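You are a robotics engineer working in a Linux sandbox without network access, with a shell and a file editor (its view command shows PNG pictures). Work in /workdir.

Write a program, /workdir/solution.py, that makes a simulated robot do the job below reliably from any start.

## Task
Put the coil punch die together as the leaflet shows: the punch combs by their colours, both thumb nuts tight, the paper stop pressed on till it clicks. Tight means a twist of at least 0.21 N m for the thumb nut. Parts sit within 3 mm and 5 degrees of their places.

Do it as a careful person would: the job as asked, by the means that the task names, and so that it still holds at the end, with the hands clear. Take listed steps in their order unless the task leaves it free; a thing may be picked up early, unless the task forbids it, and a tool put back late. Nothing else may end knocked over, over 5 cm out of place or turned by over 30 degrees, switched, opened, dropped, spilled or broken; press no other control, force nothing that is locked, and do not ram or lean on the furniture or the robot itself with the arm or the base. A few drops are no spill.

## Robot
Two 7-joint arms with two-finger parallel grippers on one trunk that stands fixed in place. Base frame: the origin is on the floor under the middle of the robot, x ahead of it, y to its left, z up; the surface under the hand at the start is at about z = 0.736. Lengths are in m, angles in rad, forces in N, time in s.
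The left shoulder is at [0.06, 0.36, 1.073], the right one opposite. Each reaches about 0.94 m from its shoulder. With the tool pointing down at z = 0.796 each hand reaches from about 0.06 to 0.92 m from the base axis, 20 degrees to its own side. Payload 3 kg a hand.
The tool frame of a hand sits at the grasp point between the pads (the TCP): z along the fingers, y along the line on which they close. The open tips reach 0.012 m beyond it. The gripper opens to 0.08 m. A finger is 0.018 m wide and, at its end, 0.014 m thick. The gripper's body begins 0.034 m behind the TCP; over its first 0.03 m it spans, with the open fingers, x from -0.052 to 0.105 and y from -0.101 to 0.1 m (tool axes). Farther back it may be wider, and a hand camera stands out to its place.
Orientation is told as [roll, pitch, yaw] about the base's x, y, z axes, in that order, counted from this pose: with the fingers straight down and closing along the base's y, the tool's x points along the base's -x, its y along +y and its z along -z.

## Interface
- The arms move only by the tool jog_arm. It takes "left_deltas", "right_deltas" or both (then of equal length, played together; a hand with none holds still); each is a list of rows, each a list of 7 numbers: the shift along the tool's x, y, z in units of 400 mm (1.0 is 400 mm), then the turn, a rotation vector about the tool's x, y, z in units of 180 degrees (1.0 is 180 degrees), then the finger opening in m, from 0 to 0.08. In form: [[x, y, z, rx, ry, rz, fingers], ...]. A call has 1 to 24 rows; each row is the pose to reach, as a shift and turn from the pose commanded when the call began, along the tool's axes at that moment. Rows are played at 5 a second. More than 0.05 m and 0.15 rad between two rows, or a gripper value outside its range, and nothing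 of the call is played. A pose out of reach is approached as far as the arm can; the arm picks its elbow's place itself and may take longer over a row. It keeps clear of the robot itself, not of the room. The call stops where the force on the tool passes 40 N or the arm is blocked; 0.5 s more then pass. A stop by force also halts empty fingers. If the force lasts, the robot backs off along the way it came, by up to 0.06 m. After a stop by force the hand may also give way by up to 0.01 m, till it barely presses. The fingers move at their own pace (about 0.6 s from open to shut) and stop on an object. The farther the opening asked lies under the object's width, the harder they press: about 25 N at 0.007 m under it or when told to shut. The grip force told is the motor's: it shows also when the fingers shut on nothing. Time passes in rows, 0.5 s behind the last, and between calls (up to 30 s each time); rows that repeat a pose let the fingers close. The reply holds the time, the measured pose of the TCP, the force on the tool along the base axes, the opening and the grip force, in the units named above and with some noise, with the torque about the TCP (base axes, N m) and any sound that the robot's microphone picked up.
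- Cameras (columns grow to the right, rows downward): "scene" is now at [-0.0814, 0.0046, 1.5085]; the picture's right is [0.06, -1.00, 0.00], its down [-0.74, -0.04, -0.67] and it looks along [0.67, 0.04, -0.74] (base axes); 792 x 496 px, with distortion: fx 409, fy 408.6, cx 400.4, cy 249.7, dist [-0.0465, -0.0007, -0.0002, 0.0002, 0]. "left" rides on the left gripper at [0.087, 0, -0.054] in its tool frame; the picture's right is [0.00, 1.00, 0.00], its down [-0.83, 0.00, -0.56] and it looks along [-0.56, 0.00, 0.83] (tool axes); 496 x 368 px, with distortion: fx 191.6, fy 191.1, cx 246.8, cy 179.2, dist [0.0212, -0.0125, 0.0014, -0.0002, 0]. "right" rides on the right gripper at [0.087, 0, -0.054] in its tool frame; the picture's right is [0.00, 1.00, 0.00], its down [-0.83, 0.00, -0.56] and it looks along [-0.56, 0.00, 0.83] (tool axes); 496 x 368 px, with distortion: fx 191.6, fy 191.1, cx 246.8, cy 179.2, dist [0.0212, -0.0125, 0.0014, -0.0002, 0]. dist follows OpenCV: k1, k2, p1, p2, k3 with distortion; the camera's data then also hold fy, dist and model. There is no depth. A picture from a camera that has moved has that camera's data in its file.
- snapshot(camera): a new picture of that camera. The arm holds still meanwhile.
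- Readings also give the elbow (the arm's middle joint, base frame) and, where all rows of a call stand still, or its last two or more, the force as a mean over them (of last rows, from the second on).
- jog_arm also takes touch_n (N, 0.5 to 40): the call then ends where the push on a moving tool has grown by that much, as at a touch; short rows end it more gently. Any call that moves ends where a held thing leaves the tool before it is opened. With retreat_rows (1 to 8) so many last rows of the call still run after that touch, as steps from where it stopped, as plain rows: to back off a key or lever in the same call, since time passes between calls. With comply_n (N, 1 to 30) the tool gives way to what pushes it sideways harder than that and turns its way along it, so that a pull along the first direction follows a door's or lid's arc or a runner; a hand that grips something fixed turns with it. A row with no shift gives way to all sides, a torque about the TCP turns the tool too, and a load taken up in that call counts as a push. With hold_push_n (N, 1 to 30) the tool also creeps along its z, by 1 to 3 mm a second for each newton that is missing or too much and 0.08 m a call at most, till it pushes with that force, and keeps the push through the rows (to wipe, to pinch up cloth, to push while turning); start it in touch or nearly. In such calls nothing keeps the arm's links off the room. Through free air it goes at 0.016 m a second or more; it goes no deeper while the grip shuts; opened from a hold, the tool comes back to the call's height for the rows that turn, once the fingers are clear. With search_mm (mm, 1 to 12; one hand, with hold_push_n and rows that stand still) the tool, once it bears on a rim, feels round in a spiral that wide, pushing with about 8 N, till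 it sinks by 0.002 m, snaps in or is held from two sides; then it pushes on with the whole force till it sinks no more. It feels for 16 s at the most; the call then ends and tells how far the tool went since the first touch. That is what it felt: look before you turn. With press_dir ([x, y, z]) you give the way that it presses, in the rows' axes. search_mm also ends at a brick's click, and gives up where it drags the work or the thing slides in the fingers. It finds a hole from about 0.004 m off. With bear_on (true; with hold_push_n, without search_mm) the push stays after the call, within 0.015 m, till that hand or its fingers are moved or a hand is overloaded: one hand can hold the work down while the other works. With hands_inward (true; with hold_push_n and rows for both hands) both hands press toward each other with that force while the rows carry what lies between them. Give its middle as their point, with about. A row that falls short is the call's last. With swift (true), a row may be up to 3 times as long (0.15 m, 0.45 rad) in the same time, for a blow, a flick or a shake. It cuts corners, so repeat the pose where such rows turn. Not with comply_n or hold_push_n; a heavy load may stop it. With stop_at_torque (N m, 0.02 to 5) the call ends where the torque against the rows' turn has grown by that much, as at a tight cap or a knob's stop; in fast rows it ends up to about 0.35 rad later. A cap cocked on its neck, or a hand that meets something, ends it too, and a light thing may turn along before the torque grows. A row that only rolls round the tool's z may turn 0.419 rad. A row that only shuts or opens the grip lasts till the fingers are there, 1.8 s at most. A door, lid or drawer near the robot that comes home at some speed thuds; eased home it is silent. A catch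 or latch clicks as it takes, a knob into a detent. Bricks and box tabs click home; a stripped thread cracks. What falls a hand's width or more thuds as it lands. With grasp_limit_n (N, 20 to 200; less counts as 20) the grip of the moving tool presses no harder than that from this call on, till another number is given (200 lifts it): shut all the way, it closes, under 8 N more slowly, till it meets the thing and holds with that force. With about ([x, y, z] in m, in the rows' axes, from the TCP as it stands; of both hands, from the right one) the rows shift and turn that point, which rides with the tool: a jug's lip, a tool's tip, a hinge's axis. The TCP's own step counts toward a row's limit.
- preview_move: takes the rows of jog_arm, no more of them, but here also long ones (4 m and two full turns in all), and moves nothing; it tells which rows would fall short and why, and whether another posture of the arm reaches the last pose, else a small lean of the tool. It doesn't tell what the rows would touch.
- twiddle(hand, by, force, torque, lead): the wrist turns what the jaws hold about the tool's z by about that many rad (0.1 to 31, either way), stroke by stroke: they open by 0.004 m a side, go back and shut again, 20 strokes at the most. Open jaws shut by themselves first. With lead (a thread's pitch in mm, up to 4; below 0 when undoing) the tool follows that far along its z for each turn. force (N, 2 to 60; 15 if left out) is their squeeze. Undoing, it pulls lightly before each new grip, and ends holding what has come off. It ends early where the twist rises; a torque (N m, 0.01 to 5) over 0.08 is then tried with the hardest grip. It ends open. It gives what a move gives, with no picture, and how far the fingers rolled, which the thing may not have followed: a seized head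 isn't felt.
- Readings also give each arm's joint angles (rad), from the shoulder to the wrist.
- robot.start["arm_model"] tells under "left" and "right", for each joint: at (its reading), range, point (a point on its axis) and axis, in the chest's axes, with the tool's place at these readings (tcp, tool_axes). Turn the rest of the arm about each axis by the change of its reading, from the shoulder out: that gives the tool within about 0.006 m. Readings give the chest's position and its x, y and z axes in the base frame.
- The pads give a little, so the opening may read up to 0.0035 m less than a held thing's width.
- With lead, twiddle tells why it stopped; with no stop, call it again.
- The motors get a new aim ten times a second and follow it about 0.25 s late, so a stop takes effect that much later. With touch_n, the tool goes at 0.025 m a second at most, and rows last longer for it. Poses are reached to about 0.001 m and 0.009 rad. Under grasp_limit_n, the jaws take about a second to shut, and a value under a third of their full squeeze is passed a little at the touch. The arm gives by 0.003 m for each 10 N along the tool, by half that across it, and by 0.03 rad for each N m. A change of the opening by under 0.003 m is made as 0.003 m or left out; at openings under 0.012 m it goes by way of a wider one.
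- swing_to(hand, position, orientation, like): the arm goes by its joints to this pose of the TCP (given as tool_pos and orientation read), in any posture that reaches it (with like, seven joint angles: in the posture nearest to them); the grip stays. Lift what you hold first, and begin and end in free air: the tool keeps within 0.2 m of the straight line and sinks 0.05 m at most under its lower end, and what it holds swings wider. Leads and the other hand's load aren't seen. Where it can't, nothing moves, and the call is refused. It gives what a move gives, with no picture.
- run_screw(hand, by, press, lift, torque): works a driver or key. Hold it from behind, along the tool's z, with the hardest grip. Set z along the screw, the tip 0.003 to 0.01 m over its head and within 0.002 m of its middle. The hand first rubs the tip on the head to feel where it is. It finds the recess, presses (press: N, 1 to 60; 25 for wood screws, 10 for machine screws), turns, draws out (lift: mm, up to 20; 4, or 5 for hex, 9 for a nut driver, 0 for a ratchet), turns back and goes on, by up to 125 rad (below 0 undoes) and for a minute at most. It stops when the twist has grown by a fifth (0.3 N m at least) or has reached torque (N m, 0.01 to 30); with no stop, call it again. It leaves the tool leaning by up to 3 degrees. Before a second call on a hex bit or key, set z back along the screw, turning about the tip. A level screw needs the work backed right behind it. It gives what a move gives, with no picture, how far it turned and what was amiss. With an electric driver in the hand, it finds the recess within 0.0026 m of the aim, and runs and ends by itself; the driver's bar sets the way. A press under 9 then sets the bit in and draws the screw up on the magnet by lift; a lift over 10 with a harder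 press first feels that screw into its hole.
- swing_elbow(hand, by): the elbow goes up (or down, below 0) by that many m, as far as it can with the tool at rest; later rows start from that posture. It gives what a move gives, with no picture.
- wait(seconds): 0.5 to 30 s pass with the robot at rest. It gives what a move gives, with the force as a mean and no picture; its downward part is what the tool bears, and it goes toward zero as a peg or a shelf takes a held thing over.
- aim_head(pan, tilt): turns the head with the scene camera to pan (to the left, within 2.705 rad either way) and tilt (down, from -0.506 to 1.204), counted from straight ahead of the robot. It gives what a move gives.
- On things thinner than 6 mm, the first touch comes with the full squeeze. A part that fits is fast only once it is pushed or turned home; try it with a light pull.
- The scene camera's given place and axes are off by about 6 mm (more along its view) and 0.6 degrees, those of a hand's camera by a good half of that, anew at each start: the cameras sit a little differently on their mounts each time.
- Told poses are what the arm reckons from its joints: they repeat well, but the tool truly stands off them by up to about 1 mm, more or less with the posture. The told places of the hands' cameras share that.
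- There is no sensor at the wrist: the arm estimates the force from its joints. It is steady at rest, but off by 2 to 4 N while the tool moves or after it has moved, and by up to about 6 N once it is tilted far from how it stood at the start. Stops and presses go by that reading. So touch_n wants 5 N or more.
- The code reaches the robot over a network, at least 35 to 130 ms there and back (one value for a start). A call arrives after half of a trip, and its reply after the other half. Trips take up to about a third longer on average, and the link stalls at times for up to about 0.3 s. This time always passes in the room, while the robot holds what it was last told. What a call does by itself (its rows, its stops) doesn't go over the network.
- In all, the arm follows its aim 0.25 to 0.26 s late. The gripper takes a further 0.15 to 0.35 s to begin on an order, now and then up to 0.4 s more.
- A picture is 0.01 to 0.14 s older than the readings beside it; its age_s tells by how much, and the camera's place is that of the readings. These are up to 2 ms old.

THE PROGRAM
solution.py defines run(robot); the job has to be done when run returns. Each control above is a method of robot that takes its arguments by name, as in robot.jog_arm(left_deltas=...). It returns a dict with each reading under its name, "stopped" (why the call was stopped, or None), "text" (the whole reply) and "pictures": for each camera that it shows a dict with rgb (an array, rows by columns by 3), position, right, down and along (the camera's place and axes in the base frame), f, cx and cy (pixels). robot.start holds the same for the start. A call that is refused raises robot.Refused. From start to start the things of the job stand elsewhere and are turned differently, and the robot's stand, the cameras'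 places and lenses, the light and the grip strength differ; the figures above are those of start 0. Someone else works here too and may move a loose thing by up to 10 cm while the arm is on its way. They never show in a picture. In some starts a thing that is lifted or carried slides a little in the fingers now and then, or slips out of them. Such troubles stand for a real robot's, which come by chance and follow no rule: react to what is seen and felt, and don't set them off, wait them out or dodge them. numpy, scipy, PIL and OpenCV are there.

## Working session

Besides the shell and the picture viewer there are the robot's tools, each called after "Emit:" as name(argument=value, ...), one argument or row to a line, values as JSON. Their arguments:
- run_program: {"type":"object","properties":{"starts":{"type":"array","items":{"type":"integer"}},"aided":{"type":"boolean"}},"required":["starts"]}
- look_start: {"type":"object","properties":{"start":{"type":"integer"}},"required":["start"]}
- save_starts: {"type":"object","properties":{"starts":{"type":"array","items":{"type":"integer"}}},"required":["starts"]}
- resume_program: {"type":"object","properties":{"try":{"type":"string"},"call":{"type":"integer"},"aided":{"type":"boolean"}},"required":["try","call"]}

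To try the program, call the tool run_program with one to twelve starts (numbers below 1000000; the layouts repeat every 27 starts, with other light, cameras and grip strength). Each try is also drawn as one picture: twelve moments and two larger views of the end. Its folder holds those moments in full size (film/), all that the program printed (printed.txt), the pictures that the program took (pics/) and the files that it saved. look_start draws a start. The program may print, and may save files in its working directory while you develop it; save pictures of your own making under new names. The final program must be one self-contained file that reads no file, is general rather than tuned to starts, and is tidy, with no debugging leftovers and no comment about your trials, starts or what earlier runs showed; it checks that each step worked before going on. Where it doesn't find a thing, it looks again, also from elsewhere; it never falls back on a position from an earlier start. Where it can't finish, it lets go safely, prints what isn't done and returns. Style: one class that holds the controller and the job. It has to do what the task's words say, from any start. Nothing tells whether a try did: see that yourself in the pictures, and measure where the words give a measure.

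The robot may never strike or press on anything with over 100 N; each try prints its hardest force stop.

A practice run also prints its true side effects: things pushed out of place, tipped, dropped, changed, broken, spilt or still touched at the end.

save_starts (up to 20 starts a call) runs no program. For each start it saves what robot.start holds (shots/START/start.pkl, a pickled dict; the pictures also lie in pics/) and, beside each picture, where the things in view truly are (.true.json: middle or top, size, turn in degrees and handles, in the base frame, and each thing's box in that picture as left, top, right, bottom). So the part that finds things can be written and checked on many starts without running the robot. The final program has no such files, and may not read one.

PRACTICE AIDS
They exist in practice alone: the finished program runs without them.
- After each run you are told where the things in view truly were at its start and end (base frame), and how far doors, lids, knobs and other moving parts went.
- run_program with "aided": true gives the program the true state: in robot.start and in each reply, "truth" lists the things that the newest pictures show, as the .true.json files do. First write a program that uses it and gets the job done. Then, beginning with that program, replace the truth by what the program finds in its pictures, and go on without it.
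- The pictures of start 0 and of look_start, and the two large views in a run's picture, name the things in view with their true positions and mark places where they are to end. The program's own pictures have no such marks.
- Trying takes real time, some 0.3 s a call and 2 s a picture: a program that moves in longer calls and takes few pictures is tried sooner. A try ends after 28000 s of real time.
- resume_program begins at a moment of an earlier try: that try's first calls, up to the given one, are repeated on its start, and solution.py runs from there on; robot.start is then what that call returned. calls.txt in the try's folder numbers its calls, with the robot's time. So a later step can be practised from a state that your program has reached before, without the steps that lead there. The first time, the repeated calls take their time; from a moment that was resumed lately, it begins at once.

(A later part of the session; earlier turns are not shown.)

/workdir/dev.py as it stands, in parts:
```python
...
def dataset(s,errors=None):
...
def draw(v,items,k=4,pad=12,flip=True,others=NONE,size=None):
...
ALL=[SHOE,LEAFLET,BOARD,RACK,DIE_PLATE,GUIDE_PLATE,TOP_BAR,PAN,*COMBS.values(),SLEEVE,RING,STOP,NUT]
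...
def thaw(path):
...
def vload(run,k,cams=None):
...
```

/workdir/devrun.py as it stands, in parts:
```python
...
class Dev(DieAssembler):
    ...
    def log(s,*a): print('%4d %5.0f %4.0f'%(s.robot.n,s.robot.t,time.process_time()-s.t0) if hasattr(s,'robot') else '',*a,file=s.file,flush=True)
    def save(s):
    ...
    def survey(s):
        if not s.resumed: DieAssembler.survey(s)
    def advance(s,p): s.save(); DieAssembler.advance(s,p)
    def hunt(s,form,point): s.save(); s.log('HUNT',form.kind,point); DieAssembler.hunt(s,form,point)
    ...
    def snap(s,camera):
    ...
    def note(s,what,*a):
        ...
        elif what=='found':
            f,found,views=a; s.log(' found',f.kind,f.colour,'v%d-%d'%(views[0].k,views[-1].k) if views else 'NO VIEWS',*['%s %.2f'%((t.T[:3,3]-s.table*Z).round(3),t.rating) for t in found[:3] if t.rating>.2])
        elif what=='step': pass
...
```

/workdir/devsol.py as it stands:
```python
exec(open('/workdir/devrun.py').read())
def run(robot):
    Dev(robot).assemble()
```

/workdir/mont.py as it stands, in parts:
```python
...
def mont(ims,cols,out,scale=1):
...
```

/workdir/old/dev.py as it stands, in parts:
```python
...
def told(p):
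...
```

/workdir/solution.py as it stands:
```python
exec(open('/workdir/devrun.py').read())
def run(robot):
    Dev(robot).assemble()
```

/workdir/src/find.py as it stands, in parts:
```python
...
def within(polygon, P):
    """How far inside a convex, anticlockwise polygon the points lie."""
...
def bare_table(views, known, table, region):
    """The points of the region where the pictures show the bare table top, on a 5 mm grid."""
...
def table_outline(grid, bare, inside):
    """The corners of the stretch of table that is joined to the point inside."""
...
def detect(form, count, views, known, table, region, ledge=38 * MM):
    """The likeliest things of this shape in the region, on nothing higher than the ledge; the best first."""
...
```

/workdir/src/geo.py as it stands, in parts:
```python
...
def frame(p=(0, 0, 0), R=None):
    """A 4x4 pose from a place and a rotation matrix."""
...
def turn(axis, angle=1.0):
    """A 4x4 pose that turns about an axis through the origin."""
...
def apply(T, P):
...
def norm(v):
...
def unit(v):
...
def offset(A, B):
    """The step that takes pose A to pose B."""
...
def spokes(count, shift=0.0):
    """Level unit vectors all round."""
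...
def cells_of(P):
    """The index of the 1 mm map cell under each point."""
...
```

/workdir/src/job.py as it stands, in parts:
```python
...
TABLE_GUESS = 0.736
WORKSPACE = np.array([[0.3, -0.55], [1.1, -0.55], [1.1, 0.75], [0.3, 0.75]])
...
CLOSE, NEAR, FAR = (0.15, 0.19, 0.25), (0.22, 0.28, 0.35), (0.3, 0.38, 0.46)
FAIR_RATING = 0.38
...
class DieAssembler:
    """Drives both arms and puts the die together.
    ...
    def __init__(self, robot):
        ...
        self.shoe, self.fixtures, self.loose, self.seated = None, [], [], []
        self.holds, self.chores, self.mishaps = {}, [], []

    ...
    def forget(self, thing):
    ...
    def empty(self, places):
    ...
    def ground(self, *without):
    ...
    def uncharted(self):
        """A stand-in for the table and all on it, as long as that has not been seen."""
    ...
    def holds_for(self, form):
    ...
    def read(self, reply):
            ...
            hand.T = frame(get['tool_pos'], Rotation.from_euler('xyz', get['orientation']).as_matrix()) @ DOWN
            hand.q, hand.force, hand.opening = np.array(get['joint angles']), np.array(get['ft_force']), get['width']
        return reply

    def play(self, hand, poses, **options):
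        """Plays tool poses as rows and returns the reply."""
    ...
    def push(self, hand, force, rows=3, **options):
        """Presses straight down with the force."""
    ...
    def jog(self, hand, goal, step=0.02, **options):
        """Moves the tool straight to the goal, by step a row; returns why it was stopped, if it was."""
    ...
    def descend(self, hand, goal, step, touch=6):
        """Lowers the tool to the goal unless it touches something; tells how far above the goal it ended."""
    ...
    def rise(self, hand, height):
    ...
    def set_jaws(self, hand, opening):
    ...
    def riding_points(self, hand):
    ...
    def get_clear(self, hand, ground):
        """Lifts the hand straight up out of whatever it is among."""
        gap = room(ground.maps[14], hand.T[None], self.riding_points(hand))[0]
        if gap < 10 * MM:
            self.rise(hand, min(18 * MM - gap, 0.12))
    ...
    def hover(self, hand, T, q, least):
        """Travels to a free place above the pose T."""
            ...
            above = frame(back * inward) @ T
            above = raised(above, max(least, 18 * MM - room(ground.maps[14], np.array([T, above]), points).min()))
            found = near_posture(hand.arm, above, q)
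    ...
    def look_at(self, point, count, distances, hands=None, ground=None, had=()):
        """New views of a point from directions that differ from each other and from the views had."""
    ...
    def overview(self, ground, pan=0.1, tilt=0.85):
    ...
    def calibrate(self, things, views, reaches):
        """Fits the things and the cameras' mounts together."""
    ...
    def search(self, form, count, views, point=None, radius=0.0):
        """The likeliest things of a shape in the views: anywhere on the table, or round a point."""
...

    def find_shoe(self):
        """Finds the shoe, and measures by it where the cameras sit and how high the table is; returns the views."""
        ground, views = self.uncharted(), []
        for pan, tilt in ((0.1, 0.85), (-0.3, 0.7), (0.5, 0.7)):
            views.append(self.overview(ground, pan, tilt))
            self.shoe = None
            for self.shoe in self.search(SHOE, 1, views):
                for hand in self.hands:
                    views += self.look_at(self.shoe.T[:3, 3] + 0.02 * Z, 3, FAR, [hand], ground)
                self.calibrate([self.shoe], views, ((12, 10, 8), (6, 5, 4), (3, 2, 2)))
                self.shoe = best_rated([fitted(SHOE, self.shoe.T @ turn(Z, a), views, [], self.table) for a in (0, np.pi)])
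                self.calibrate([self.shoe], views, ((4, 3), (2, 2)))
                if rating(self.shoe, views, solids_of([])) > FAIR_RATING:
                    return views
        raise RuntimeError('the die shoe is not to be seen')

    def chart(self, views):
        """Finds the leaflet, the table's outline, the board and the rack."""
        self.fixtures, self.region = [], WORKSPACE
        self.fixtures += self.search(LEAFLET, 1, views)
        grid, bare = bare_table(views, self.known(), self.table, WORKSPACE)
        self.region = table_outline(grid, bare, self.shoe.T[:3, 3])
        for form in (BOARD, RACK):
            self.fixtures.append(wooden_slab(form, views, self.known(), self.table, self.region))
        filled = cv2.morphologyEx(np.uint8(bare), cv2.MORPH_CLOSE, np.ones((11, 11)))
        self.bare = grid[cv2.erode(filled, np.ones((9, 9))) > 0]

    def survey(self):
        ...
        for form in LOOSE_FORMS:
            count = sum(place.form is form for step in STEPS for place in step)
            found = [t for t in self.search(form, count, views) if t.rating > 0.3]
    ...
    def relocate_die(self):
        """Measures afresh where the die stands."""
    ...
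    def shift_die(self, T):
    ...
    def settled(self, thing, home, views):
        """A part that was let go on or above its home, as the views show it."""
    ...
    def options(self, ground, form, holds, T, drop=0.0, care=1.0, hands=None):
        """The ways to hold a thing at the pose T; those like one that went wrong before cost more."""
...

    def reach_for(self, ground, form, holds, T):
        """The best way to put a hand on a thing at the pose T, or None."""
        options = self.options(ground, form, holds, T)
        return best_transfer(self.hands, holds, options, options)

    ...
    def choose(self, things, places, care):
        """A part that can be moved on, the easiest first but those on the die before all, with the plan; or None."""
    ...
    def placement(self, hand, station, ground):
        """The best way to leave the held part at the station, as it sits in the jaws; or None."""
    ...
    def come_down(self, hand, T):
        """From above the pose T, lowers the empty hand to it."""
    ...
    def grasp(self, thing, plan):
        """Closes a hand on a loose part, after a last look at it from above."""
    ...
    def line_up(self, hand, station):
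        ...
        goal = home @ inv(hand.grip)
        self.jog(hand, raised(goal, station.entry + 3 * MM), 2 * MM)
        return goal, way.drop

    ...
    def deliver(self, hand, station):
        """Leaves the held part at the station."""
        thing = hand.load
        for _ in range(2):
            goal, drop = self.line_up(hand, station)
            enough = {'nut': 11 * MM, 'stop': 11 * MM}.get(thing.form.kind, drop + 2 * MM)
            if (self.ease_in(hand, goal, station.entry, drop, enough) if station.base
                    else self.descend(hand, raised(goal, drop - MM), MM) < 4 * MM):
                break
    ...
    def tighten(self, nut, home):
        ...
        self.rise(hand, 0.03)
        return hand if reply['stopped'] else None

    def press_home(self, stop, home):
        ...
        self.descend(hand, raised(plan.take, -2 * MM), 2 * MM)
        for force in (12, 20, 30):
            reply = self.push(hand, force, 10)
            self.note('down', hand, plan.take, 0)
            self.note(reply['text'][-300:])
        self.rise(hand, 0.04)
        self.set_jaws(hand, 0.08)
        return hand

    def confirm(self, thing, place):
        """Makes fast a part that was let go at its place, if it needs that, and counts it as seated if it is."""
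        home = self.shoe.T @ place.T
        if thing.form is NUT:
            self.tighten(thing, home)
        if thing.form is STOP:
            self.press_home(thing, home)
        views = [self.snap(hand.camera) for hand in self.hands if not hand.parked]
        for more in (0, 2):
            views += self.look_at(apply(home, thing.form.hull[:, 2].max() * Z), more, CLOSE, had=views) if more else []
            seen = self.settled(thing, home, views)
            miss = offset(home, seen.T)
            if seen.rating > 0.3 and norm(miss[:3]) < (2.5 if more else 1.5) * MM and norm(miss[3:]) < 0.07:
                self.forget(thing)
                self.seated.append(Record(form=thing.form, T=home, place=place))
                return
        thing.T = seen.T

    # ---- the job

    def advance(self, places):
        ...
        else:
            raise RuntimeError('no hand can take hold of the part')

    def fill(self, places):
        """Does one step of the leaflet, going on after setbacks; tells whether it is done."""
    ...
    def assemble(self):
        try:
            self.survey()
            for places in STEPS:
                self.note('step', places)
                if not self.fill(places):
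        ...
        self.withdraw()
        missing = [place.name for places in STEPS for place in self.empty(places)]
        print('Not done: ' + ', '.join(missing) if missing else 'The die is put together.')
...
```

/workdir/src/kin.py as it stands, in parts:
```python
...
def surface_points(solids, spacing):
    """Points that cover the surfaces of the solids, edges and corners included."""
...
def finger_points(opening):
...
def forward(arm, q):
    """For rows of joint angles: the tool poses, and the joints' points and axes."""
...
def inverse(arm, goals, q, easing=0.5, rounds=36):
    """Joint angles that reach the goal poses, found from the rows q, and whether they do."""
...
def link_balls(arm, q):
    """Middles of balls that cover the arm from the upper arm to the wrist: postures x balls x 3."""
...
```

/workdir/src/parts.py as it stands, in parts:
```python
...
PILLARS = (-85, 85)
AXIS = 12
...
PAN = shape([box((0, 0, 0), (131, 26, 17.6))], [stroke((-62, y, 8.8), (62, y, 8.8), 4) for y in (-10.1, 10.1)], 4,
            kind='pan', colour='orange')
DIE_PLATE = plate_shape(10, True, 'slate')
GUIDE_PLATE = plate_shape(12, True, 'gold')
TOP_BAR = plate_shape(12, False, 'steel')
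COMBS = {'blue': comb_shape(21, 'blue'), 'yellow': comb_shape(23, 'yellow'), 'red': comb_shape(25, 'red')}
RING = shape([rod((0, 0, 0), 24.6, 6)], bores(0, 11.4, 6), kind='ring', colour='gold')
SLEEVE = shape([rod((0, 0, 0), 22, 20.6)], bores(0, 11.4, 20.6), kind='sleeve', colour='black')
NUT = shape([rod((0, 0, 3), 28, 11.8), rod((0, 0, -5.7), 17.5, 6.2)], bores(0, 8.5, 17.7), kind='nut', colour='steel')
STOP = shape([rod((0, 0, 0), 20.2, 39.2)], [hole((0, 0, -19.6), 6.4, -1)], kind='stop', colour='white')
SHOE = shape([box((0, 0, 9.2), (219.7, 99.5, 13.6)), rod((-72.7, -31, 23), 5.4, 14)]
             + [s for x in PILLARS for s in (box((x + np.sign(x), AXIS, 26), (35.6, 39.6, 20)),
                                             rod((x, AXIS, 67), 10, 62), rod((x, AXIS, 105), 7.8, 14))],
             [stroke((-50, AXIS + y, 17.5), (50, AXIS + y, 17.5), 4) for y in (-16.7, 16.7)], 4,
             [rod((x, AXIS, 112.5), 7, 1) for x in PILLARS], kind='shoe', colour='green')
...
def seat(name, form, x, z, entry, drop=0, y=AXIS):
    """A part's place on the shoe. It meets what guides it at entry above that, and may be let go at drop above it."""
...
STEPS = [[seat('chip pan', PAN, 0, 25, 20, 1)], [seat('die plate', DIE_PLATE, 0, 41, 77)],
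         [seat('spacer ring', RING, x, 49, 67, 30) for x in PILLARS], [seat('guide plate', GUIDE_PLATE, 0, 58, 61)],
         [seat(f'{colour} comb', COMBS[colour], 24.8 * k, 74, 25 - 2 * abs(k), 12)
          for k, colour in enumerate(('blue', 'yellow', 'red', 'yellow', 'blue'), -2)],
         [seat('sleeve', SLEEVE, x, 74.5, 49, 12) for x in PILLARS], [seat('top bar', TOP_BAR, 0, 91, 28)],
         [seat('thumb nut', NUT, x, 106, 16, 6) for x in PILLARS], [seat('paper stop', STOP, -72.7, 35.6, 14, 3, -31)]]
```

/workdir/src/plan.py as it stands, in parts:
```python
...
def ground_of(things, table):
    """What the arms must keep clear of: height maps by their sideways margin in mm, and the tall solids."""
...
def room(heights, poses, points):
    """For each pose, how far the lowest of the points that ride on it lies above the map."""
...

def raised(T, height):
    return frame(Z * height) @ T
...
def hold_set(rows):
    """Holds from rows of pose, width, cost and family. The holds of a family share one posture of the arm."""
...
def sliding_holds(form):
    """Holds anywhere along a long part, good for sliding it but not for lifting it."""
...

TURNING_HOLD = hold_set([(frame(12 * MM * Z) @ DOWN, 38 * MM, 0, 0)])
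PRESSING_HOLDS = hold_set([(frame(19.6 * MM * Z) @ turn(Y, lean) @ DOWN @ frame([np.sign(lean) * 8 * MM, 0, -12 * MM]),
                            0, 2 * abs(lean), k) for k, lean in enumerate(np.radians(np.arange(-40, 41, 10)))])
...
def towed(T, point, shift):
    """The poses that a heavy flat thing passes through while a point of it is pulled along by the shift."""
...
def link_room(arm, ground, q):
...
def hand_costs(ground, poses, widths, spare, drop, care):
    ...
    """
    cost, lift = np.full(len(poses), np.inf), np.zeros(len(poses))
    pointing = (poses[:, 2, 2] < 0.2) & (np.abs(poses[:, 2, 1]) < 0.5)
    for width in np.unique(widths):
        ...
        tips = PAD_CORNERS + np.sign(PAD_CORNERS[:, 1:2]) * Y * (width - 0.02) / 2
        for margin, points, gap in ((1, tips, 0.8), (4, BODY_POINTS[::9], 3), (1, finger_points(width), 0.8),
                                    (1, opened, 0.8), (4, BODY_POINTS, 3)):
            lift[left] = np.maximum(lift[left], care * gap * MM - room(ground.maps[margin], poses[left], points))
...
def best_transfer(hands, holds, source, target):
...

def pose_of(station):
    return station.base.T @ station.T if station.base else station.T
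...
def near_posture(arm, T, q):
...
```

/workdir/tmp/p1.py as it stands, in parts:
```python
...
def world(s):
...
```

View /workdir/runs/019_start7/film.png

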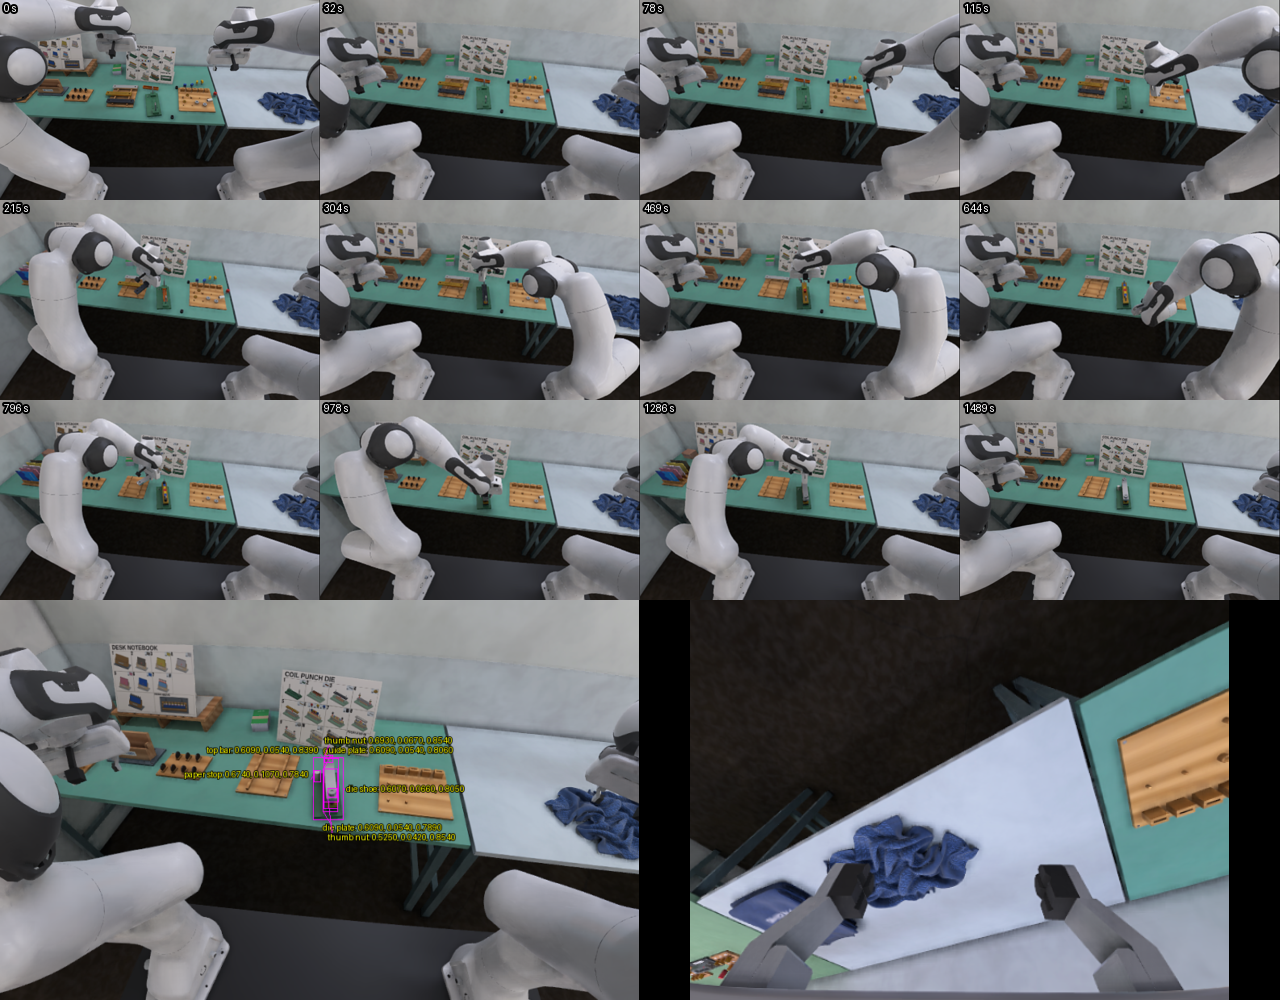

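```bash
cd /workdir && export OMP_NUM_THREADS=1 && ./lg 019_start7 | awk '$1>=392 && $1<=450' | cut -c1-150; ./lg 019_start7 | grep -E " (die|seat) v" | awk '{printf "%s %s %s %s %s %s | ", $4,$6,$7,$8,$12,$13}'; cat > tmp/e1.py <<'E'
exec(open('/workdir/devrun.py').read())
def revive(path):
    d=DieAssembler.__new__(DieAssembler); d.__dict__.update(thaw(path)); d.holds={}; d.note=lambda *a:None; return d
if __name__=='__main__':
    d=revive('runs/019_start23/state_151.pkl'); v=vload('019_start23',35); h=v.hands[1]
    pan=[t for t in d.loose if t.form is PAN][0]; d.forget(pan); g=d.ground(); p=STEPS[0][0]
    way=d.placement(h,Record(base=d.shoe,T=p.T,drop=p.drop),g); pts=d.riding_points(h)
    H=18*MM-room(g.maps[14],way.leave[None],pts)[0]; q=near_posture(h.arm,raised(way.leave,H),way.leave_posture)
    print(H,h.q,q,link_room(h.arm,g,np.array([h.q,q])),room(g.maps[14],h.T[None],pts))
    print(link_balls(h.arm,np.array([h.q,q])))
    v=vload('019_start7',106); h=v.hands[1]; d=revive('runs/019_start7/state_630.pkl'); d.loose=[]; g=d.ground()
    for n,P in(('body',BODY_POINTS),('fing',finger_points(.02)),('load',apply(h.grip,STOP.hull))):
        W=apply(h.T,P); gap=W[:,2]-g.heights[cells_of(W)]; print(n,gap.min(),P[gap.argmin()])
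    print(link_room(h.arm,g,h.q[None]),h.q)
E
python tmp/e1.py
```

```text
 394 617 59 seat v66 [0.4 -0.1 0.6] [-1. 0.3 -0.4] r0.69
 395 618 64 PLAN sleeve black right > seat c0.7/0.7 w22 lean -1>0 drop 1
 401 629 64 pick v69 [-0.7 0.1 -0.1] [-0.2 -1. 0.1] r0.05
 401 629 64 SETBACK the part is not where it was
 415 645 65 found sleeve black v70-72
 415 645 65 found sleeve black v70-72
 416 648 65 HUNT sleeve [0.486 -0.071 0.759]
 431 667 66 found sleeve black v73-76 [0.52 -0.124 0.011] 0.80
 442 681 66 found sleeve black v77-79 [0.52 -0.124 0.011] 0.83
 443 682 71 PLAN sleeve black right > seat c0.7/0.7 w22 lean -0>0 drop 1
 448 693 71 pick v80 [-0.2 -0.3 -0.3] [0.5 -0. -0.3] r0.79
die [-0.1 -0.3 -0.] r0.51 183.75 | seat [-0.4 -0.1 0.5] r0.67  | die [-0. 0. -0.] r0.28 33.00 | seat [0.1 -0.4 0.9] r0.77  | die [0.1 -0.2 -0.] r0.64 272.50 | seat [0.1 0.9 1.6] r0.72  | seat [0.1 0.9 1.6] r0.72  | die [0. -0. -0.] r0.54 224.00 | seat [0.2 0.6 1.4] r0.72  | seat [0.2 0.6 1.4] r0.72  | die [0. -0. 0.] r0.26 37.00 | seat [0.1 0. 1.1] r0.91  | die [-0. -0.1 0.] r0.63 131.00 | seat [0.1 -0.4 0.7] r0.69  | die [-0. -0.1 0.] r0.67 191.75 | seat [-0.1 -0.1 0.7] r0.73  | die [0.1 -0. 0.] r0.62 176.75 | seat [-0.3 -0. 2.4] r0.81  | seat [0.6 -0.2 1.] r0.71  | die [-0.2 -0.2 0.1] r0.73 163.25 | seat [0.8 -0.2 1.2] r0.73  | seat [0.5 -0.1 0.3] r0.77  | die [-0.1 -0.1 0.1] r0.67 177.75 | seat [0.6 -0.3 2.2] r0.69  | seat [0.4 -0.1 0.6] r0.69  | die [0. 0. -0.] r0.55 172.50 | seat [-0.3 -0.8 0.3] r0.71  | die [-0. -0. 0.] r0.53 157.00 | seat [0. -0.5 -0.2] r0.65  | die [-0. -0.1 0.] r0.47 39.00 | seat [-0.1 -0.2 1.2] r0.84  | die [0.1 -0.1 -0.] r0.49 166.75 | seat [0. 0.5 0.6] r0.66  | die [0. 0. -0.] r0.44 119.25 | seat [-0.4 -0.1 0.8] r0.68  | die [-0.1 -0.1 -0.1] r0.67 72.25 | seat [0.1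 -0.2 6.4] r0.09  | seat [0.2 -0.5 0.9] r0.71  | 0.058819287 [ 0.672  0.625  0.127  1.941 -0.525  0.932 -0.485] [ 0.67   0.85   0.041  1.39  -0.393  1.215 -0.7  ] [0.101 0.069] [0.03]
[[[ 0.136 -0.294  1.156]
  [ 0.193 -0.245  1.219]
  [ 0.25  -0.195  1.281]
  [ 0.287 -0.153  1.226]
  [ 0.324 -0.111  1.171]
  [ 0.361 -0.069  1.116]
  [ 0.398 -0.027  1.061]
  [ 0.435  0.015  1.006]
  [ 0.452  0.052  0.99 ]
  [ 0.47   0.089  0.974]
  [ 0.472  0.072  0.937]]

 [[ 0.151 -0.286  1.132]
  [ 0.219 -0.231  1.176]
  [ 0.286 -0.176  1.22 ]
  [ 0.34  -0.13   1.185]
  [ 0.393 -0.084  1.15 ]
  [ 0.447 -0.038  1.116]
  [ 0.5    0.008  1.081]
  [ 0.553  0.055  1.047]
  [ 0.581  0.086  1.032]
  [ 0.608  0.117  1.018]
  [ 0.609  0.1    0.982]]]
body 0.035959366866210596 [-0.053  0.018 -0.042]
fing 0.03495074024100331 [-0.009  0.024  0.012]
load 0.010212120204238784 [-0.032  0.007  0.024]
[0.071] [0.265 1.082 0.096 1.124 0.375 1.7   0.508]
```

```bash
cd /workdir && export OMP_NUM_THREADS=1 && cat > tmp/e2.py <<'E'
__name__='x'; exec(open('/workdir/tmp/e1.py').read())
d=revive('runs/019_start23/state_151.pkl'); v=vload('019_start23',35); h=v.hands[1]
pan=[t for t in d.loose if t.form is PAN][0]; d.forget(pan); g=d.ground(); p=STEPS[0][0]
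way=d.placement(h,Record(base=d.shoe,T=p.T,drop=p.drop),g); pts=d.riding_points(h)
H=18*MM-room(g.maps[14],way.leave[None],pts)[0]; q=near_posture(h.arm,raised(way.leave,H),way.leave_posture)
print(route(h.arm,g,pts,h.q,q), room(g.maps[14],forward(h.arm,np.array([h.q,q]))[0],pts), norm((forward(h.arm,h.q[None])[0][0]-h.T)[:3,3]))
for dx in(-1,0,1): print(room(g.maps[14],np.array([frame(np.array([dx,dy,0])*MM)@raised(way.leave,H) for dy in(-1,0,1)]),pts))
holds=d.holds_for(PAN); o=d.options(g,PAN,holds,d.shoe.T@p.T,p.drop)['right']; k=np.flatnonzero(np.isfinite(o.costs))
print([(round(holds.poses[i,0,3]*1000),round(holds.poses[i,2,3]*1000),round(np.degrees(np.arcsin(holds.poses[i,2,0]))),round(o.costs[i]+holds.costs[i],1)) for i in k])
cams={n:Record(name=n,error=np.eye(4)) for n in('left','right','scene')}
V=[vload('019_start23',k,cams).view for k in range(1,8)]
sh=detect(SHOE,1,V[:1],[],.736,WORKSPACE)[0]; print(sh.T,sh.rating)
mont([draw(v,[(SHOE,sh.T)],size=330,pad=25) for v in V],4,'tmp/a.png')
E
python tmp/e2.py | sed 's/np.float64//g'
```

```text
[array([ 0.638,  0.344,  0.186,  1.949, -0.426,  1.181, -0.611]), array([ 0.67 ,  0.85 ,  0.041,  1.39 , -0.393,  1.215, -0.7  ])] [0.03  0.018] 0.00023494873951918622
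[-0.023  0.018 -0.023]
[-0.023  0.018 -0.023]
[-0.023  0.018 -0.023]
[(-17, 17, 20, (3.5)), (-17, 16, 20, (3.6)), (-11, 17, 20, (2.9)), (-11, 16, 20, (3.0)), (-5, 17, 20, (2.3)), (-5, 16, 20, (2.3)), (-17, 17, 25, (3.3)), (-17, 16, 25, (3.0)), (-17, 14, 25, (3.1)), (-17, 13, 25, (3.0)), (-17, 11, 25, (2.9)), (-17, 10, 25, (3.2)), (-11, 17, 25, (3.0)), (-11, 16, 25, (2.7)), (-11, 14, 25, (2.5)), (-11, 13, 25, (2.4)), (-11, 11, 25, (2.3)), (-11, 10, 25, (2.4)), (-5, 17, 25, (2.4)), (-5, 16, 25, (2.1)), (-5, 14, 25, (1.9)), (-5, 13, 25, (1.8)), (-5, 11, 25, (1.7))]
[[ 0.029  1.    -0.     0.618]
 [-1.     0.029  0.     0.021]
 [ 0.     0.     1.     0.738]
 [ 0.     0.     0.     1.   ]] 0.5955500701722045
```

View /workdir/tmp/a.png

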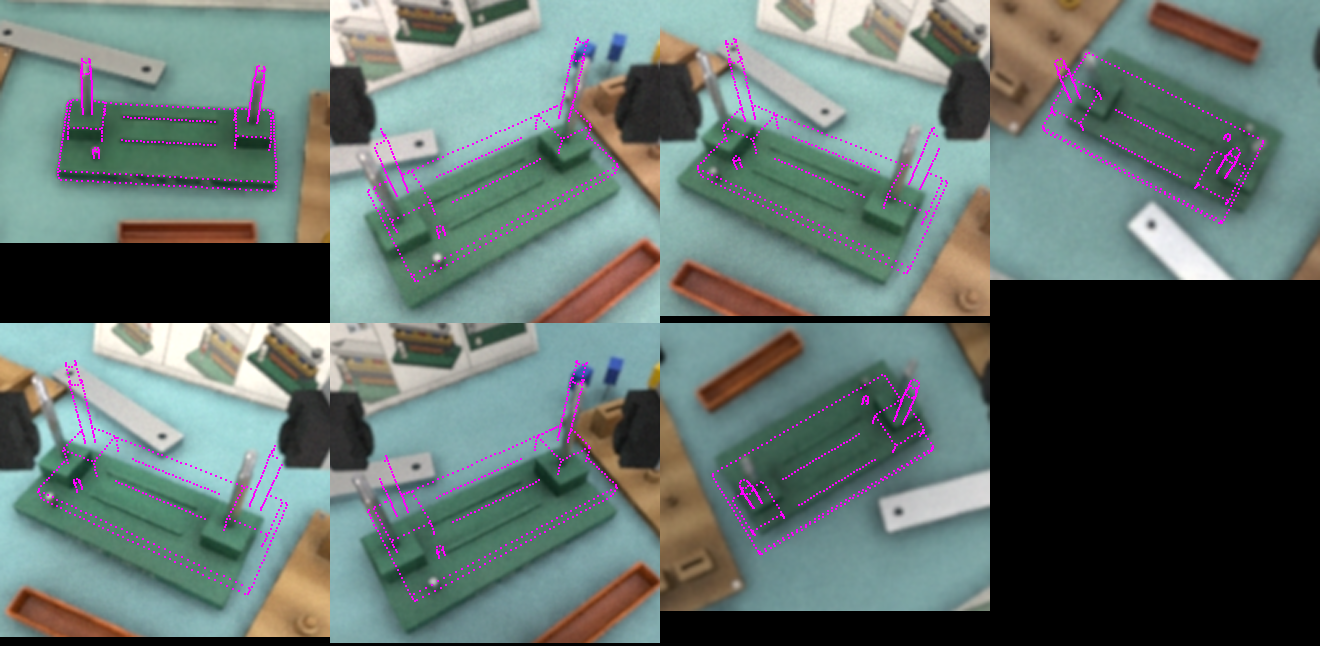

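```bash
cd /workdir && export OMP_NUM_THREADS=1 && python - <<'E'
from sub import *
between('src/parts.py','STEPS = ',None,'''STEPS = [[seat('chip pan', PAN, 0, 25.5, 20, 1)], [seat('die plate', DIE_PLATE, 0, 41.8, 76)],
         [seat('spacer ring', RING, x, 50, 66, 30) for x in PILLARS], [seat('guide plate', GUIDE_PLATE, 0, 58.8, 60)],
         [seat(f'{colour} comb', COMBS[colour], 24.8 * k, 74.7, 25 - 2 * abs(k), 12)
          for k, colour in enumerate(('blue', 'yellow', 'red', 'yellow', 'blue'), -2)],
         [seat('sleeve', SLEEVE, x, 75, 48, 12) for x in PILLARS], [seat('top bar', TOP_BAR, 0, 91.8, 27)],
         [seat('thumb nut', NUT, x, 106.7, 15, 6) for x in PILLARS], [seat('paper stop', STOP, -72.7, 36.3, 14, 3, -31)]]
PLACES = [place for step in STEPS for place in step]
''')
sub('src/plan.py',("def raised(T, height):",'''def headroom(ground, T, points):
    """How far the points that ride on the pose lie above all that stands near them."""
    return room(ground.maps[14], np.array([frame(4 * MM * way) @ T for way in spokes(4, 0.5)]), points).min()


def raised(T, height):'''),
("""        for margin, points, gap in ((1, tips, 0.8), (4, BODY_POINTS[::9], 3), (1, finger_points(width), 0.8),
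                                    (1, opened, 0.8), (4, BODY_POINTS, 3)):""","""        for margin, points, gap in ((1, tips, 0.8), (berth, BODY_POINTS[::9], 3), (1, finger_points(width), 0.8),
                                    (1, opened, 0.8), (berth, BODY_POINTS, 3)):"""),
("    cost, lift = np.full(len(poses), np.inf), np.zeros(len(poses))\n","    cost, lift, berth = np.full(len(poses), np.inf), np.zeros(len(poses)), 4 if care == 1 else 1\n"),
("TURNING_HOLD =","TOWING_HOLD = hold_set([(frame(86 * MM * Z) @ DOWN, 10 * MM, 0, 0)])\nTURNING_HOLD ="),
("def pose_of(",'''def best_slide(hands, ground, holds, source, shift):
    """The cheapest of the holds at the source with which the hand can also move by the shift, or None."""
    ends = {}
    for hand in hands:
        start = source[hand.name]
        cramped = [hand_costs(ground, frame(share * shift) @ start.poses, holds.widths, 4 * MM, 0, 0.2)[0]
                   for share in np.arange(1, 9) / 8]
        q, reached = inverse(hand.arm, frame(shift) @ start.poses, start.postures, 0)
        ends[hand.name] = Record(costs=np.where(reached, np.max(cramped, 0), np.inf), poses=frame(shift) @ start.poses,
                                 postures=q, lifts=start.lifts)
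    return best_transfer(hands, holds, source, ends)


def slides_freely(ground, region, form, poses):
    """Whether a thing can pass through the poses without running into another or nearing the table's edge."""
    skin = surface_points(form.solids[:1], 5 * MM)
    gaps, inside = room(ground.heights, poses, skin), [within(region, apply(T, skin)).min() for T in poses[[0, -1]]]
    return gaps.min() > min(gaps[0], 0) - 1.5 * MM and inside[1] > min(inside[0], 0.01) - MM


def pose_of('''))
sub('src/job.py',
("gap = room(ground.maps[14], hand.T[None], self.riding_points(hand))[0]\n        if gap < 10 * MM:","gap = headroom(ground, hand.T, self.riding_points(hand))\n        if gap < 13 * MM:"),
("18 * MM - room(ground.maps[14], np.array([T, above]), points).min()))","18 * MM - min(headroom(ground, pose, points) for pose in (T, above))))"),
("self.holds, self.chores, self.mishaps = {}, [], []","self.holds, self.chores, self.mishaps, self.clicked = {}, [], [], False"),
("get['width']\n        return reply","get['width']\n        if any(word in reply['text'].partition('heard:')[2] for word in ('snap', 'click')):\n            self.clicked = True\n        return reply"),
("sum(place.form is form for step in STEPS for place in step)","sum(place.form is form for place in PLACES)"),
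("""        self.jog(hand, raised(goal, station.entry + 3 * MM), 2 * MM)
""","""        self.jog(hand, raised(goal, station.entry + 8 * MM), 2 * MM)
"""),
("""        thing = hand.load
        for _ in range(2):
            goal, drop""","""        thing, self.clicked = hand.load, False
        for _ in range(2):
            goal, drop"""),
("else self.descend(hand, raised(goal, drop - MM), MM) < 4 * MM):","else self.descend(hand, raised(goal, -5 * MM), MM) < 12 * MM):"),
("[place.name for places in STEPS for place in self.empty(places)]","[place.name for place in self.empty(PLACES)]"),
("            self.survey()\n","            self.survey()\n            self.bring_within_reach()\n"),
("""        else:
            raise RuntimeError('no hand can take hold of the part')
""","""        elif not any(self.slide(t) or self.clear_round(t) for t in things):
            raise RuntimeError('no hand can take hold of the part')
"""),
("    # ---- the job\n",'''    def haul(self, plan):
        """With the jaws shut on a thing, slides it as planned and lets go."""
        hand = plan.hand
        self.jog(hand, frame((plan.leave - plan.take)[:3, 3]) @ hand.aim, 3 * MM, touch_n=30)
        self.set_jaws(hand, plan.width + 5 * MM)
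        self.rise(hand, 0.04)

    def slide(self, thing):
        """Slides a long part to where it can be lifted; tells whether there was a way."""
        form, ground = thing.form, self.ground(thing)
        if form.radius < 0.05:
            return False
        holds = sliding_holds(form)
        source = self.options(ground, form, holds, thing.T, care=0.2)
        for length in (0.015, 0.025, 0.04, 0.06, 0.09, 0.13):
            ends = []
            for shift in length * unit(spokes(12) @ thing.T[:3, :3].T * [1, 1, 0]):
                poses = np.array([frame(share * shift) @ thing.T for share in np.linspace(0, 1, 12)])
                if slides_freely(ground, self.region, form, poses):
                    lifts = [self.reach_for(ground, form, self.holds_for(form), T) for T in poses[[-1, -4]]]
                    ends += [(lifts[0].cost, shift)] if all(lifts) else []
            for _, shift in sorted(ends, key=lambda end: end[0]):
                if plan := best_slide(self.hands, ground, holds, source, shift):
                    self.note('SLIDE', form.colour, shift, plan.hold[:3, 3])
                    self.mishaps.append(plan.take)
                    self.grasp(thing, plan)
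                    thing.T = frame(shift) @ thing.T
                    self.haul(plan)
                    return True
        return False

    def clear_round(self, thing):
        """Moves away a loose part that keeps the hands from this one; tells whether there was a way."""
        for other in sorted(self.loose, key=lambda t: norm((t.T - thing.T)[:3, 3]))[1:5]:
            if (self.reach_for(self.ground(thing, other), thing.form, self.holds_for(thing.form), thing.T)
                    and (choice := self.choose([other], [], 1.0))):
                self.transfer(*choice)
                return True
        return False

    def workable(self, T):
        """Whether the hands can get at every part's place with the shoe at the pose T."""
        parts = [Record(form=place.form, T=T @ place.T) for place in PLACES]
        for place in PLACES[::-1]:
            part = parts.pop()
            ground = ground_of(self.fixtures + [Record(form=SHOE, T=T)] + parts, self.table)
            extra = {'nut': [TURNING_HOLD], 'stop': [PRESSING_HOLDS]}.get(part.form.kind, [])
            for holds in extra + [self.holds_for(part.form)]:
                plan = self.reach_for(ground, part.form, holds, part.T, place.drop)
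                if plan is None or plan.cost > 4:
                    return False
        return True

    def plan_tow(self):
        """The shortest pull on a pillar that brings the whole die within reach, and where it ends; or None."""
        ground = self.ground(self.shoe)
        for length, heading, x in itertools.product((0.03, 0.045, 0.06, 0.08, 0.11), (0, 1, -1, 2, -2, 3, -3), PILLARS):
            pillar, across = np.array([x, AXIS, 0]) * MM, turn(Z, np.pi / 2 + 0.35 * heading)
            poses = towed(self.shoe.T, pillar, length * across[:3, 1])
            if slides_freely(ground, self.region, SHOE, poses):
                source = self.options(ground, SHOE, TOWING_HOLD, frame(apply(self.shoe.T, pillar)) @ across)
                plan = best_slide(self.hands, ground, TOWING_HOLD, source, length * across[:3, 1])
                if plan and self.workable(frame(0.01 * X) @ poses[-1]):
                    return plan, poses[-1]
        return None

    # ---- the job

    def bring_within_reach(self):
        """Pulls the shoe nearer by a pillar if the hands could not finish the die where it stands."""
        for _ in range(3):
            if self.workable(frame(3 * MM * X) @ self.shoe.T) or not (tow := self.plan_tow()):
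                return
            plan, end = tow
            self.note('DRAG', (plan.leave - plan.take)[:3, 3], end[:3, 3])
            try:
                self.hover(plan.hand, plan.take, plan.take_posture, 0.06)
                self.set_jaws(plan.hand, 0.04)
                self.come_down(plan.hand, plan.take)
                self.set_jaws(plan.hand, 0)
                self.haul(plan)
                self.shift_die(end)
            except (RuntimeError, self.robot.Refused) as setback:
                self.note('SETBACK', setback)
                self.mishaps.append(plan.take)
            self.relocate_die()
'''),
("""    def reach_for(self, ground, form, holds, T):""","""    def reach_for(self, ground, form, holds, T, drop=0.0):"""),
("options = self.options(ground, form, holds, T)\n","options = self.options(ground, form, holds, T, drop)\n"),
("        return hand if reply['stopped'] else None\n","        return bool(reply['stopped'])\n"),
)
between('src/job.py','    def find_shoe(','    def chart(','''    def find_shoe(self):
        """Finds the shoe, and measures by it where the cameras sit and how high the table is; returns the views."""
        ground = self.uncharted()
        for pan, tilt in ((0.1, 0.85), (-0.3, 0.7), (0.5, 0.7)):
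            self.shoe, self.table = None, TABLE_GUESS
            for camera in [self.head] + [hand.camera for hand in self.hands]:
                camera.error = np.eye(4)
            wide = self.overview(ground, pan, tilt)
            for shoe in self.search(SHOE, 1, [wide]):
                point = shoe.T[:3, 3]
                views = [view for hand in self.hands for view in self.look_at(point + 0.02 * Z, 3, FAR, [hand], ground)]
                turns = np.array([frame(-point) @ shoe.T @ turn(Z, a) for a in (0, np.pi)])
                shifts = 4 * MM * np.array(list(itertools.product(range(-11, 12), range(-11, 12), range(-4, 5))))
                scores = sweep(SHOE, turns, point + shifts, views, 2.5, 100)
                i, j = np.unravel_index(scores.argmax(), scores.shape)
                self.shoe, shoe.T = shoe, frame(point + shifts[i]) @ turns[j]
                self.head.error = frame(shifts[i] @ wide.told[:3, :3])
                wide.T = wide.told @ self.head.error
                views.append(wide)
                self.calibrate([shoe], views, ((8, 6, 5), (4, 3, 3), (2, 2, 1.5)))
                self.note('shoe', shifts[i], edge_agreement(SHOE, shoe.T, views, solids_of([]))[0])
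                if edge_agreement(SHOE, shoe.T, views, solids_of([]))[0] > FAIR_RATING:
                    return views
        raise RuntimeError('the die shoe is not to be seen')

''')
between('src/job.py','        for force in (12, 20, 30):','    def haul(','''        for force in (12, 20, 30):
            self.push(hand, force, 10)
            self.note('down', hand, plan.take, 0)
            if self.clicked:
                break
        self.rise(hand, 0.04)
        return self.clicked

    def confirm(self, thing, place):
        """Makes fast a part that was let go at its place, if it needs that, and counts it as seated if it is."""
        home = self.shoe.T @ place.T
        make_fast = {'nut': self.tighten, 'stop': self.press_home}.get(thing.form.kind)
        fast = make_fast is None or make_fast(thing, home)
        views = [self.snap(hand.camera) for hand in self.hands if not hand.parked]
        for more in (0, 2):
            views += self.look_at(apply(home, thing.form.hull[:, 2].max() * Z), more, CLOSE, had=views) if more else []
            seen = self.settled(thing, home, views)
            miss = offset(home, seen.T)
            if seen.rating > 0.3 and norm(miss[:3]) < (2 if more else 1.5) * MM and norm(miss[3:]) < 0.07:
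                if not fast:
                    thing.T = home
                    raise RuntimeError(f'the {place.name} is not fast yet')
                self.forget(thing)
                self.seated.append(Record(form=thing.form, T=home, place=place))
                return
        thing.T = seen.T

''')
sub('devrun.py',("    def advance(s,p)","    def bring_within_reach(s):\n        if not s.seated: s.save(); DieAssembler.bring_within_reach(s)\n    def advance(s,p)"),
("views[0].k,views[-1].k","min(v.k for v in views),max(v.k for v in views)"))
E
cat > tmp/p6.py <<'E'
__name__='x'; exec(open('/workdir/tmp/p1.py').read())
def mock(s):
    hands,fix,parts,z=world(s); d=DieAssembler.__new__(DieAssembler); V=list(dataset(s,big[s]['E'])[0].values())
    for t in parts: t.inspected=True; t.rating=1
    d.__dict__.update(hands=hands,table=z,shoe=fix[0],fixtures=[fix[3],fix[1],fix[2]],loose=parts,seated=[],holds={(f.kind,f.colour):H[id(f)] for f in ALL[4:]},mishaps=[],chores=[])
    grid,bare=bare_table(V,[fix[0],fix[3]],z,WORKSPACE); d.region=table_outline(grid,bare,fix[0].T[:3,3])
    filled = cv2.morphologyEx(np.uint8(bare), cv2.MORPH_CLOSE, np.ones((11, 11))); d.bare = grid[cv2.erode(filled, np.ones((9, 9))) > 0]
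    d.line=''
    def transfer(t,p):
        st=p.station; t.T=pose_of(st)
        if st.place: d.forget(t); d.seated.append(Record(form=t.form,T=t.T,place=st.place))
        if not st.place or p.cost>2.5: d.line+=' %s%s>%s %.1f/%.1f w%.0f'%(t.form.kind[:2],p.hand.name[0].upper(),'seat' if st.place else 'slot' if st.base else 'spot',p.cost,p.total,p.width*1000)
    def note(*a): d.line+=' %s'%(a,)
    d.transfer=transfer; d.grasp=lambda t,p:None; d.haul=lambda p:None; d.note=note
    return d
if sys.argv[0].endswith('p6.py'):
  S=[int(a) for a in sys.argv[2:]] or range(27)
  for s in S[int(sys.argv[1])::2]:
    d=mock(s); t0=time.time()
    if not d.workable(frame(3*MM*X)@d.shoe.T):
        tow=d.plan_tow(); d.line+=' TOW %s'%(tow and (tow[0].leave-tow[0].take)[:2,3],)
        if tow: d.shoe.T=tow[1]
    t1=time.time()
    for places in STEPS:
        for _ in range(15):
            if not d.empty(places): break
            try: d.advance(d.empty(places))
            except RuntimeError as e:
                d.line+=' [%s: %s]'%([p.name for p in d.empty(places)],str(e)[:12]); break
        else: d.line+=' LOOP'
    print(s,'%.0f+%.0fs'%(t1-t0,time.time()-t1),d.line,flush=True)
E
(timeout 280 python tmp/d2.py 0 6 14 22 > tmp/o0 2>&1 & timeout 280 python tmp/d2.py 1 6 14 22 > tmp/o1 2>&1; wait); sort -n tmp/o0 tmp/o1
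(python tmp/p6.py 0 > tmp/o0 2>&1 & python tmp/p6.py 1 > tmp/o1 2>&1; wait); sort -n tmp/o0 tmp/o1
```

```text
6 5+23s  | comb red 1mm 69deg r0.55 | stop 0.43
14 5+27s 
22 4+30s  | stop 0.30
Still running in the background as job /tmp/bash_jobs.1000/c7b111a00e94 (pid 1575).
```

```bash
cd /workdir && sort -n tmp/o0 tmp/o1 | cut -c1-420
```

```text
0 12+39s  coR>seat 2.9/2.9 w24 coR>seat 4.7/4.7 w24 coR>spot 5.6/10.4 w22 coL>seat 3.3/3.3 w24 coR>seat 4.1/4.1 w24
holds 4.6s [921, 959, 959, 1427, 10760, 10778, 10790, 1237, 854, 3284, 1428]
holds 4.7s [921, 959, 959, 1427, 10760, 10778, 10790, 1237, 854, 3284, 1428]
1 12+43s  coR>spot 3.6/7.7 w24 coL>seat 2.5/2.5 w24 coR>spot 3.4/7.7 w43 coL>seat 2.8/2.8 w24 stR>spot 0.8/4.6 w20
2 12+54s  coL>seat 2.5/2.5 w24 coR>spot 3.4/8.1 w45 coL>seat 3.2/3.2 w24 coR>spot 4.1/8.9 w43 coL>seat 3.3/3.3 w24 coR>spot 4.7/9.7 w22 coR>seat 3.6/3.6 w24 [['blue comb']: no hand can ]
3 13+43s  ('SLIDE', 'gold', array([-0.013, -0.008, -0.   ]), array([0.047, 0.   , 0.009])) coR>spot 3.0/7.3 w24 coL>seat 2.8/2.8 w24 ('SLIDE', 'steel', array([-0.001,  0.015, -0.   ]), array([-0.047,  0.   ,  0.012])) plL>seat 5.1/5.1 w36 stR>spot 1.4/3.4 w20
4 13+31s  plL>seat 3.5/3.5 w36 coR>seat 3.7/3.7 w24 ('SLIDE', 'steel', array([-0.007,  0.013,  0.   ]), array([0.047, 0.   , 0.009]))
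5 12+46s  coR>seat 5.3/5.3 w24 coR>spot 3.2/8.3 w41 coL>seat 3.6/3.6 w24 stR>spot 0.6/6.1 w20 stL>spot 1.2/3.3 w20
6 30+33s  TOW [-0.103 -0.038] coR>seat 2.7/2.7 w24 coR>spot 3.4/7.7 w43 coR>seat 2.8/2.8 w24 [['red comb']: no hand can ] [['top bar']: no hand can ] [['paper stop']: the part is ]
7 13+35s  stR>spot 1.4/3.4 w20
8 11+39s  coR>seat 3.6/3.6 w24 coR>seat 3.6/3.6 w24 coR>spot 2.3/6.7 w24 coL>seat 2.9/2.9 w24 stL>spot 1.5/3.7 w20
9 11+36s  paL>seat 2.9/2.9 w26 coR>spot 3.4/7.9 w45 coR>seat 3.0/3.0 w24 coR>spot 3.4/8.4 w41 coR>seat 3.5/3.5 w24
10 11+33s  stL>spot 2.0/4.0 w20
11 11+30s  [['spacer ring']: no hand can ] coR>spot 1.5/6.2 w24 coL>seat 3.1/3.1 w24
12 11+30s  coL>seat 2.9/2.9 w24 coR>seat 3.2/3.2 w24 coL>spot 1.8/6.6 w24 coL>seat 3.3/3.3 w24
13 11+36s  coR>seat 3.2/3.2 w24 coR>spot 3.4/8.3 w41 coL>seat 3.4/3.4 w24 stR>spot 0.7/4.1 w20
14 12+44s  coR>seat 3.7/3.7 w24 coR>spot 3.8/7.9 w41 coL>seat 2.5/2.5 w16 coL>spot 3.3/8.3 w41 coR>seat 3.5/3.5 w24
15 12+31s  plL>seat 3.1/3.1 w36 coL>spot 3.8/8.7 w41 coL>seat 3.4/3.4 w24
16 12+44s  coR>spot 3.3/7.7 w43 coL>seat 2.9/2.9 w24 coR>spot 3.4/8.4 w41 coL>seat 3.5/3.5 w24
17 12+36s  ('SLIDE', 'gold', array([-0.008, -0.013,  0.   ]), array([0.063, 0.   , 0.009])) coR>seat 2.9/2.9 w24 coR>spot 3.3/7.8 w43 coL>seat 3.0/3.0 w24
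18 11+52s  coR>seat 2.5/2.5 w24 coL>spot 1.8/6.9 w24 coL>seat 3.7/3.7 w24 coR>slot 3.7/6.3 w24 coL>spot 3.4/8.6 w41 coL>seat 3.7/3.7 w24 stL>spot 1.8/3.9 w20
19 13+39s  coR>spot 3.4/7.8 w43 coL>seat 3.0/3.0 w24 coR>spot 3.6/8.8 w41 coR>seat 3.7/3.7 w24
20 11+39s  coR>seat 3.1/3.1 w16 coR>slot 1.1/3.5 w24 coR>slot 1.5/3.9 w16 coR>spot 1.4/6.1 w24 coL>seat 3.2/3.2 w24 coL>seat 3.3/3.3 w24
21 12+31s  riL>seat 2.9/2.9 w25 coR>seat 2.7/2.7 w24 coR>slot 2.2/4.1 w16 coR>slot 1.1/3.0 w24 coR>slot 3.2/5.1 w24
22 11+32s  coR>spot 1.5/6.5 w24 coR>seat 3.5/3.5 w24 coR>seat 3.8/3.8 w24 [['paper stop']: the part is ]
23 12+29s 
24 11+32s  coR>seat 3.0/3.0 w24 coR>spot 4.8/9.3 w22 coR>seat 3.0/3.0 w24
25 11+29s  TOW [-0.03  0.  ] coR>seat 2.9/2.9 w24 coR>seat 3.6/3.6 w24 slR>spot 0.8/2.6 w22
26 11+32s  coR>spot 2.8/7.2 w24 coR>seat 2.9/2.9 w24
```

```bash
cd /workdir
nohup sh -c 'while true; do echo $(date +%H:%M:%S) $(free -m | awk "/Mem/{print \$3}") $(ps -eo rss,comm | awk "/python/{printf \"%d \", \$1/1024}"); sleep 10; done' > tmp/mem.log 2>&1 &
```

```text
(no output)
```

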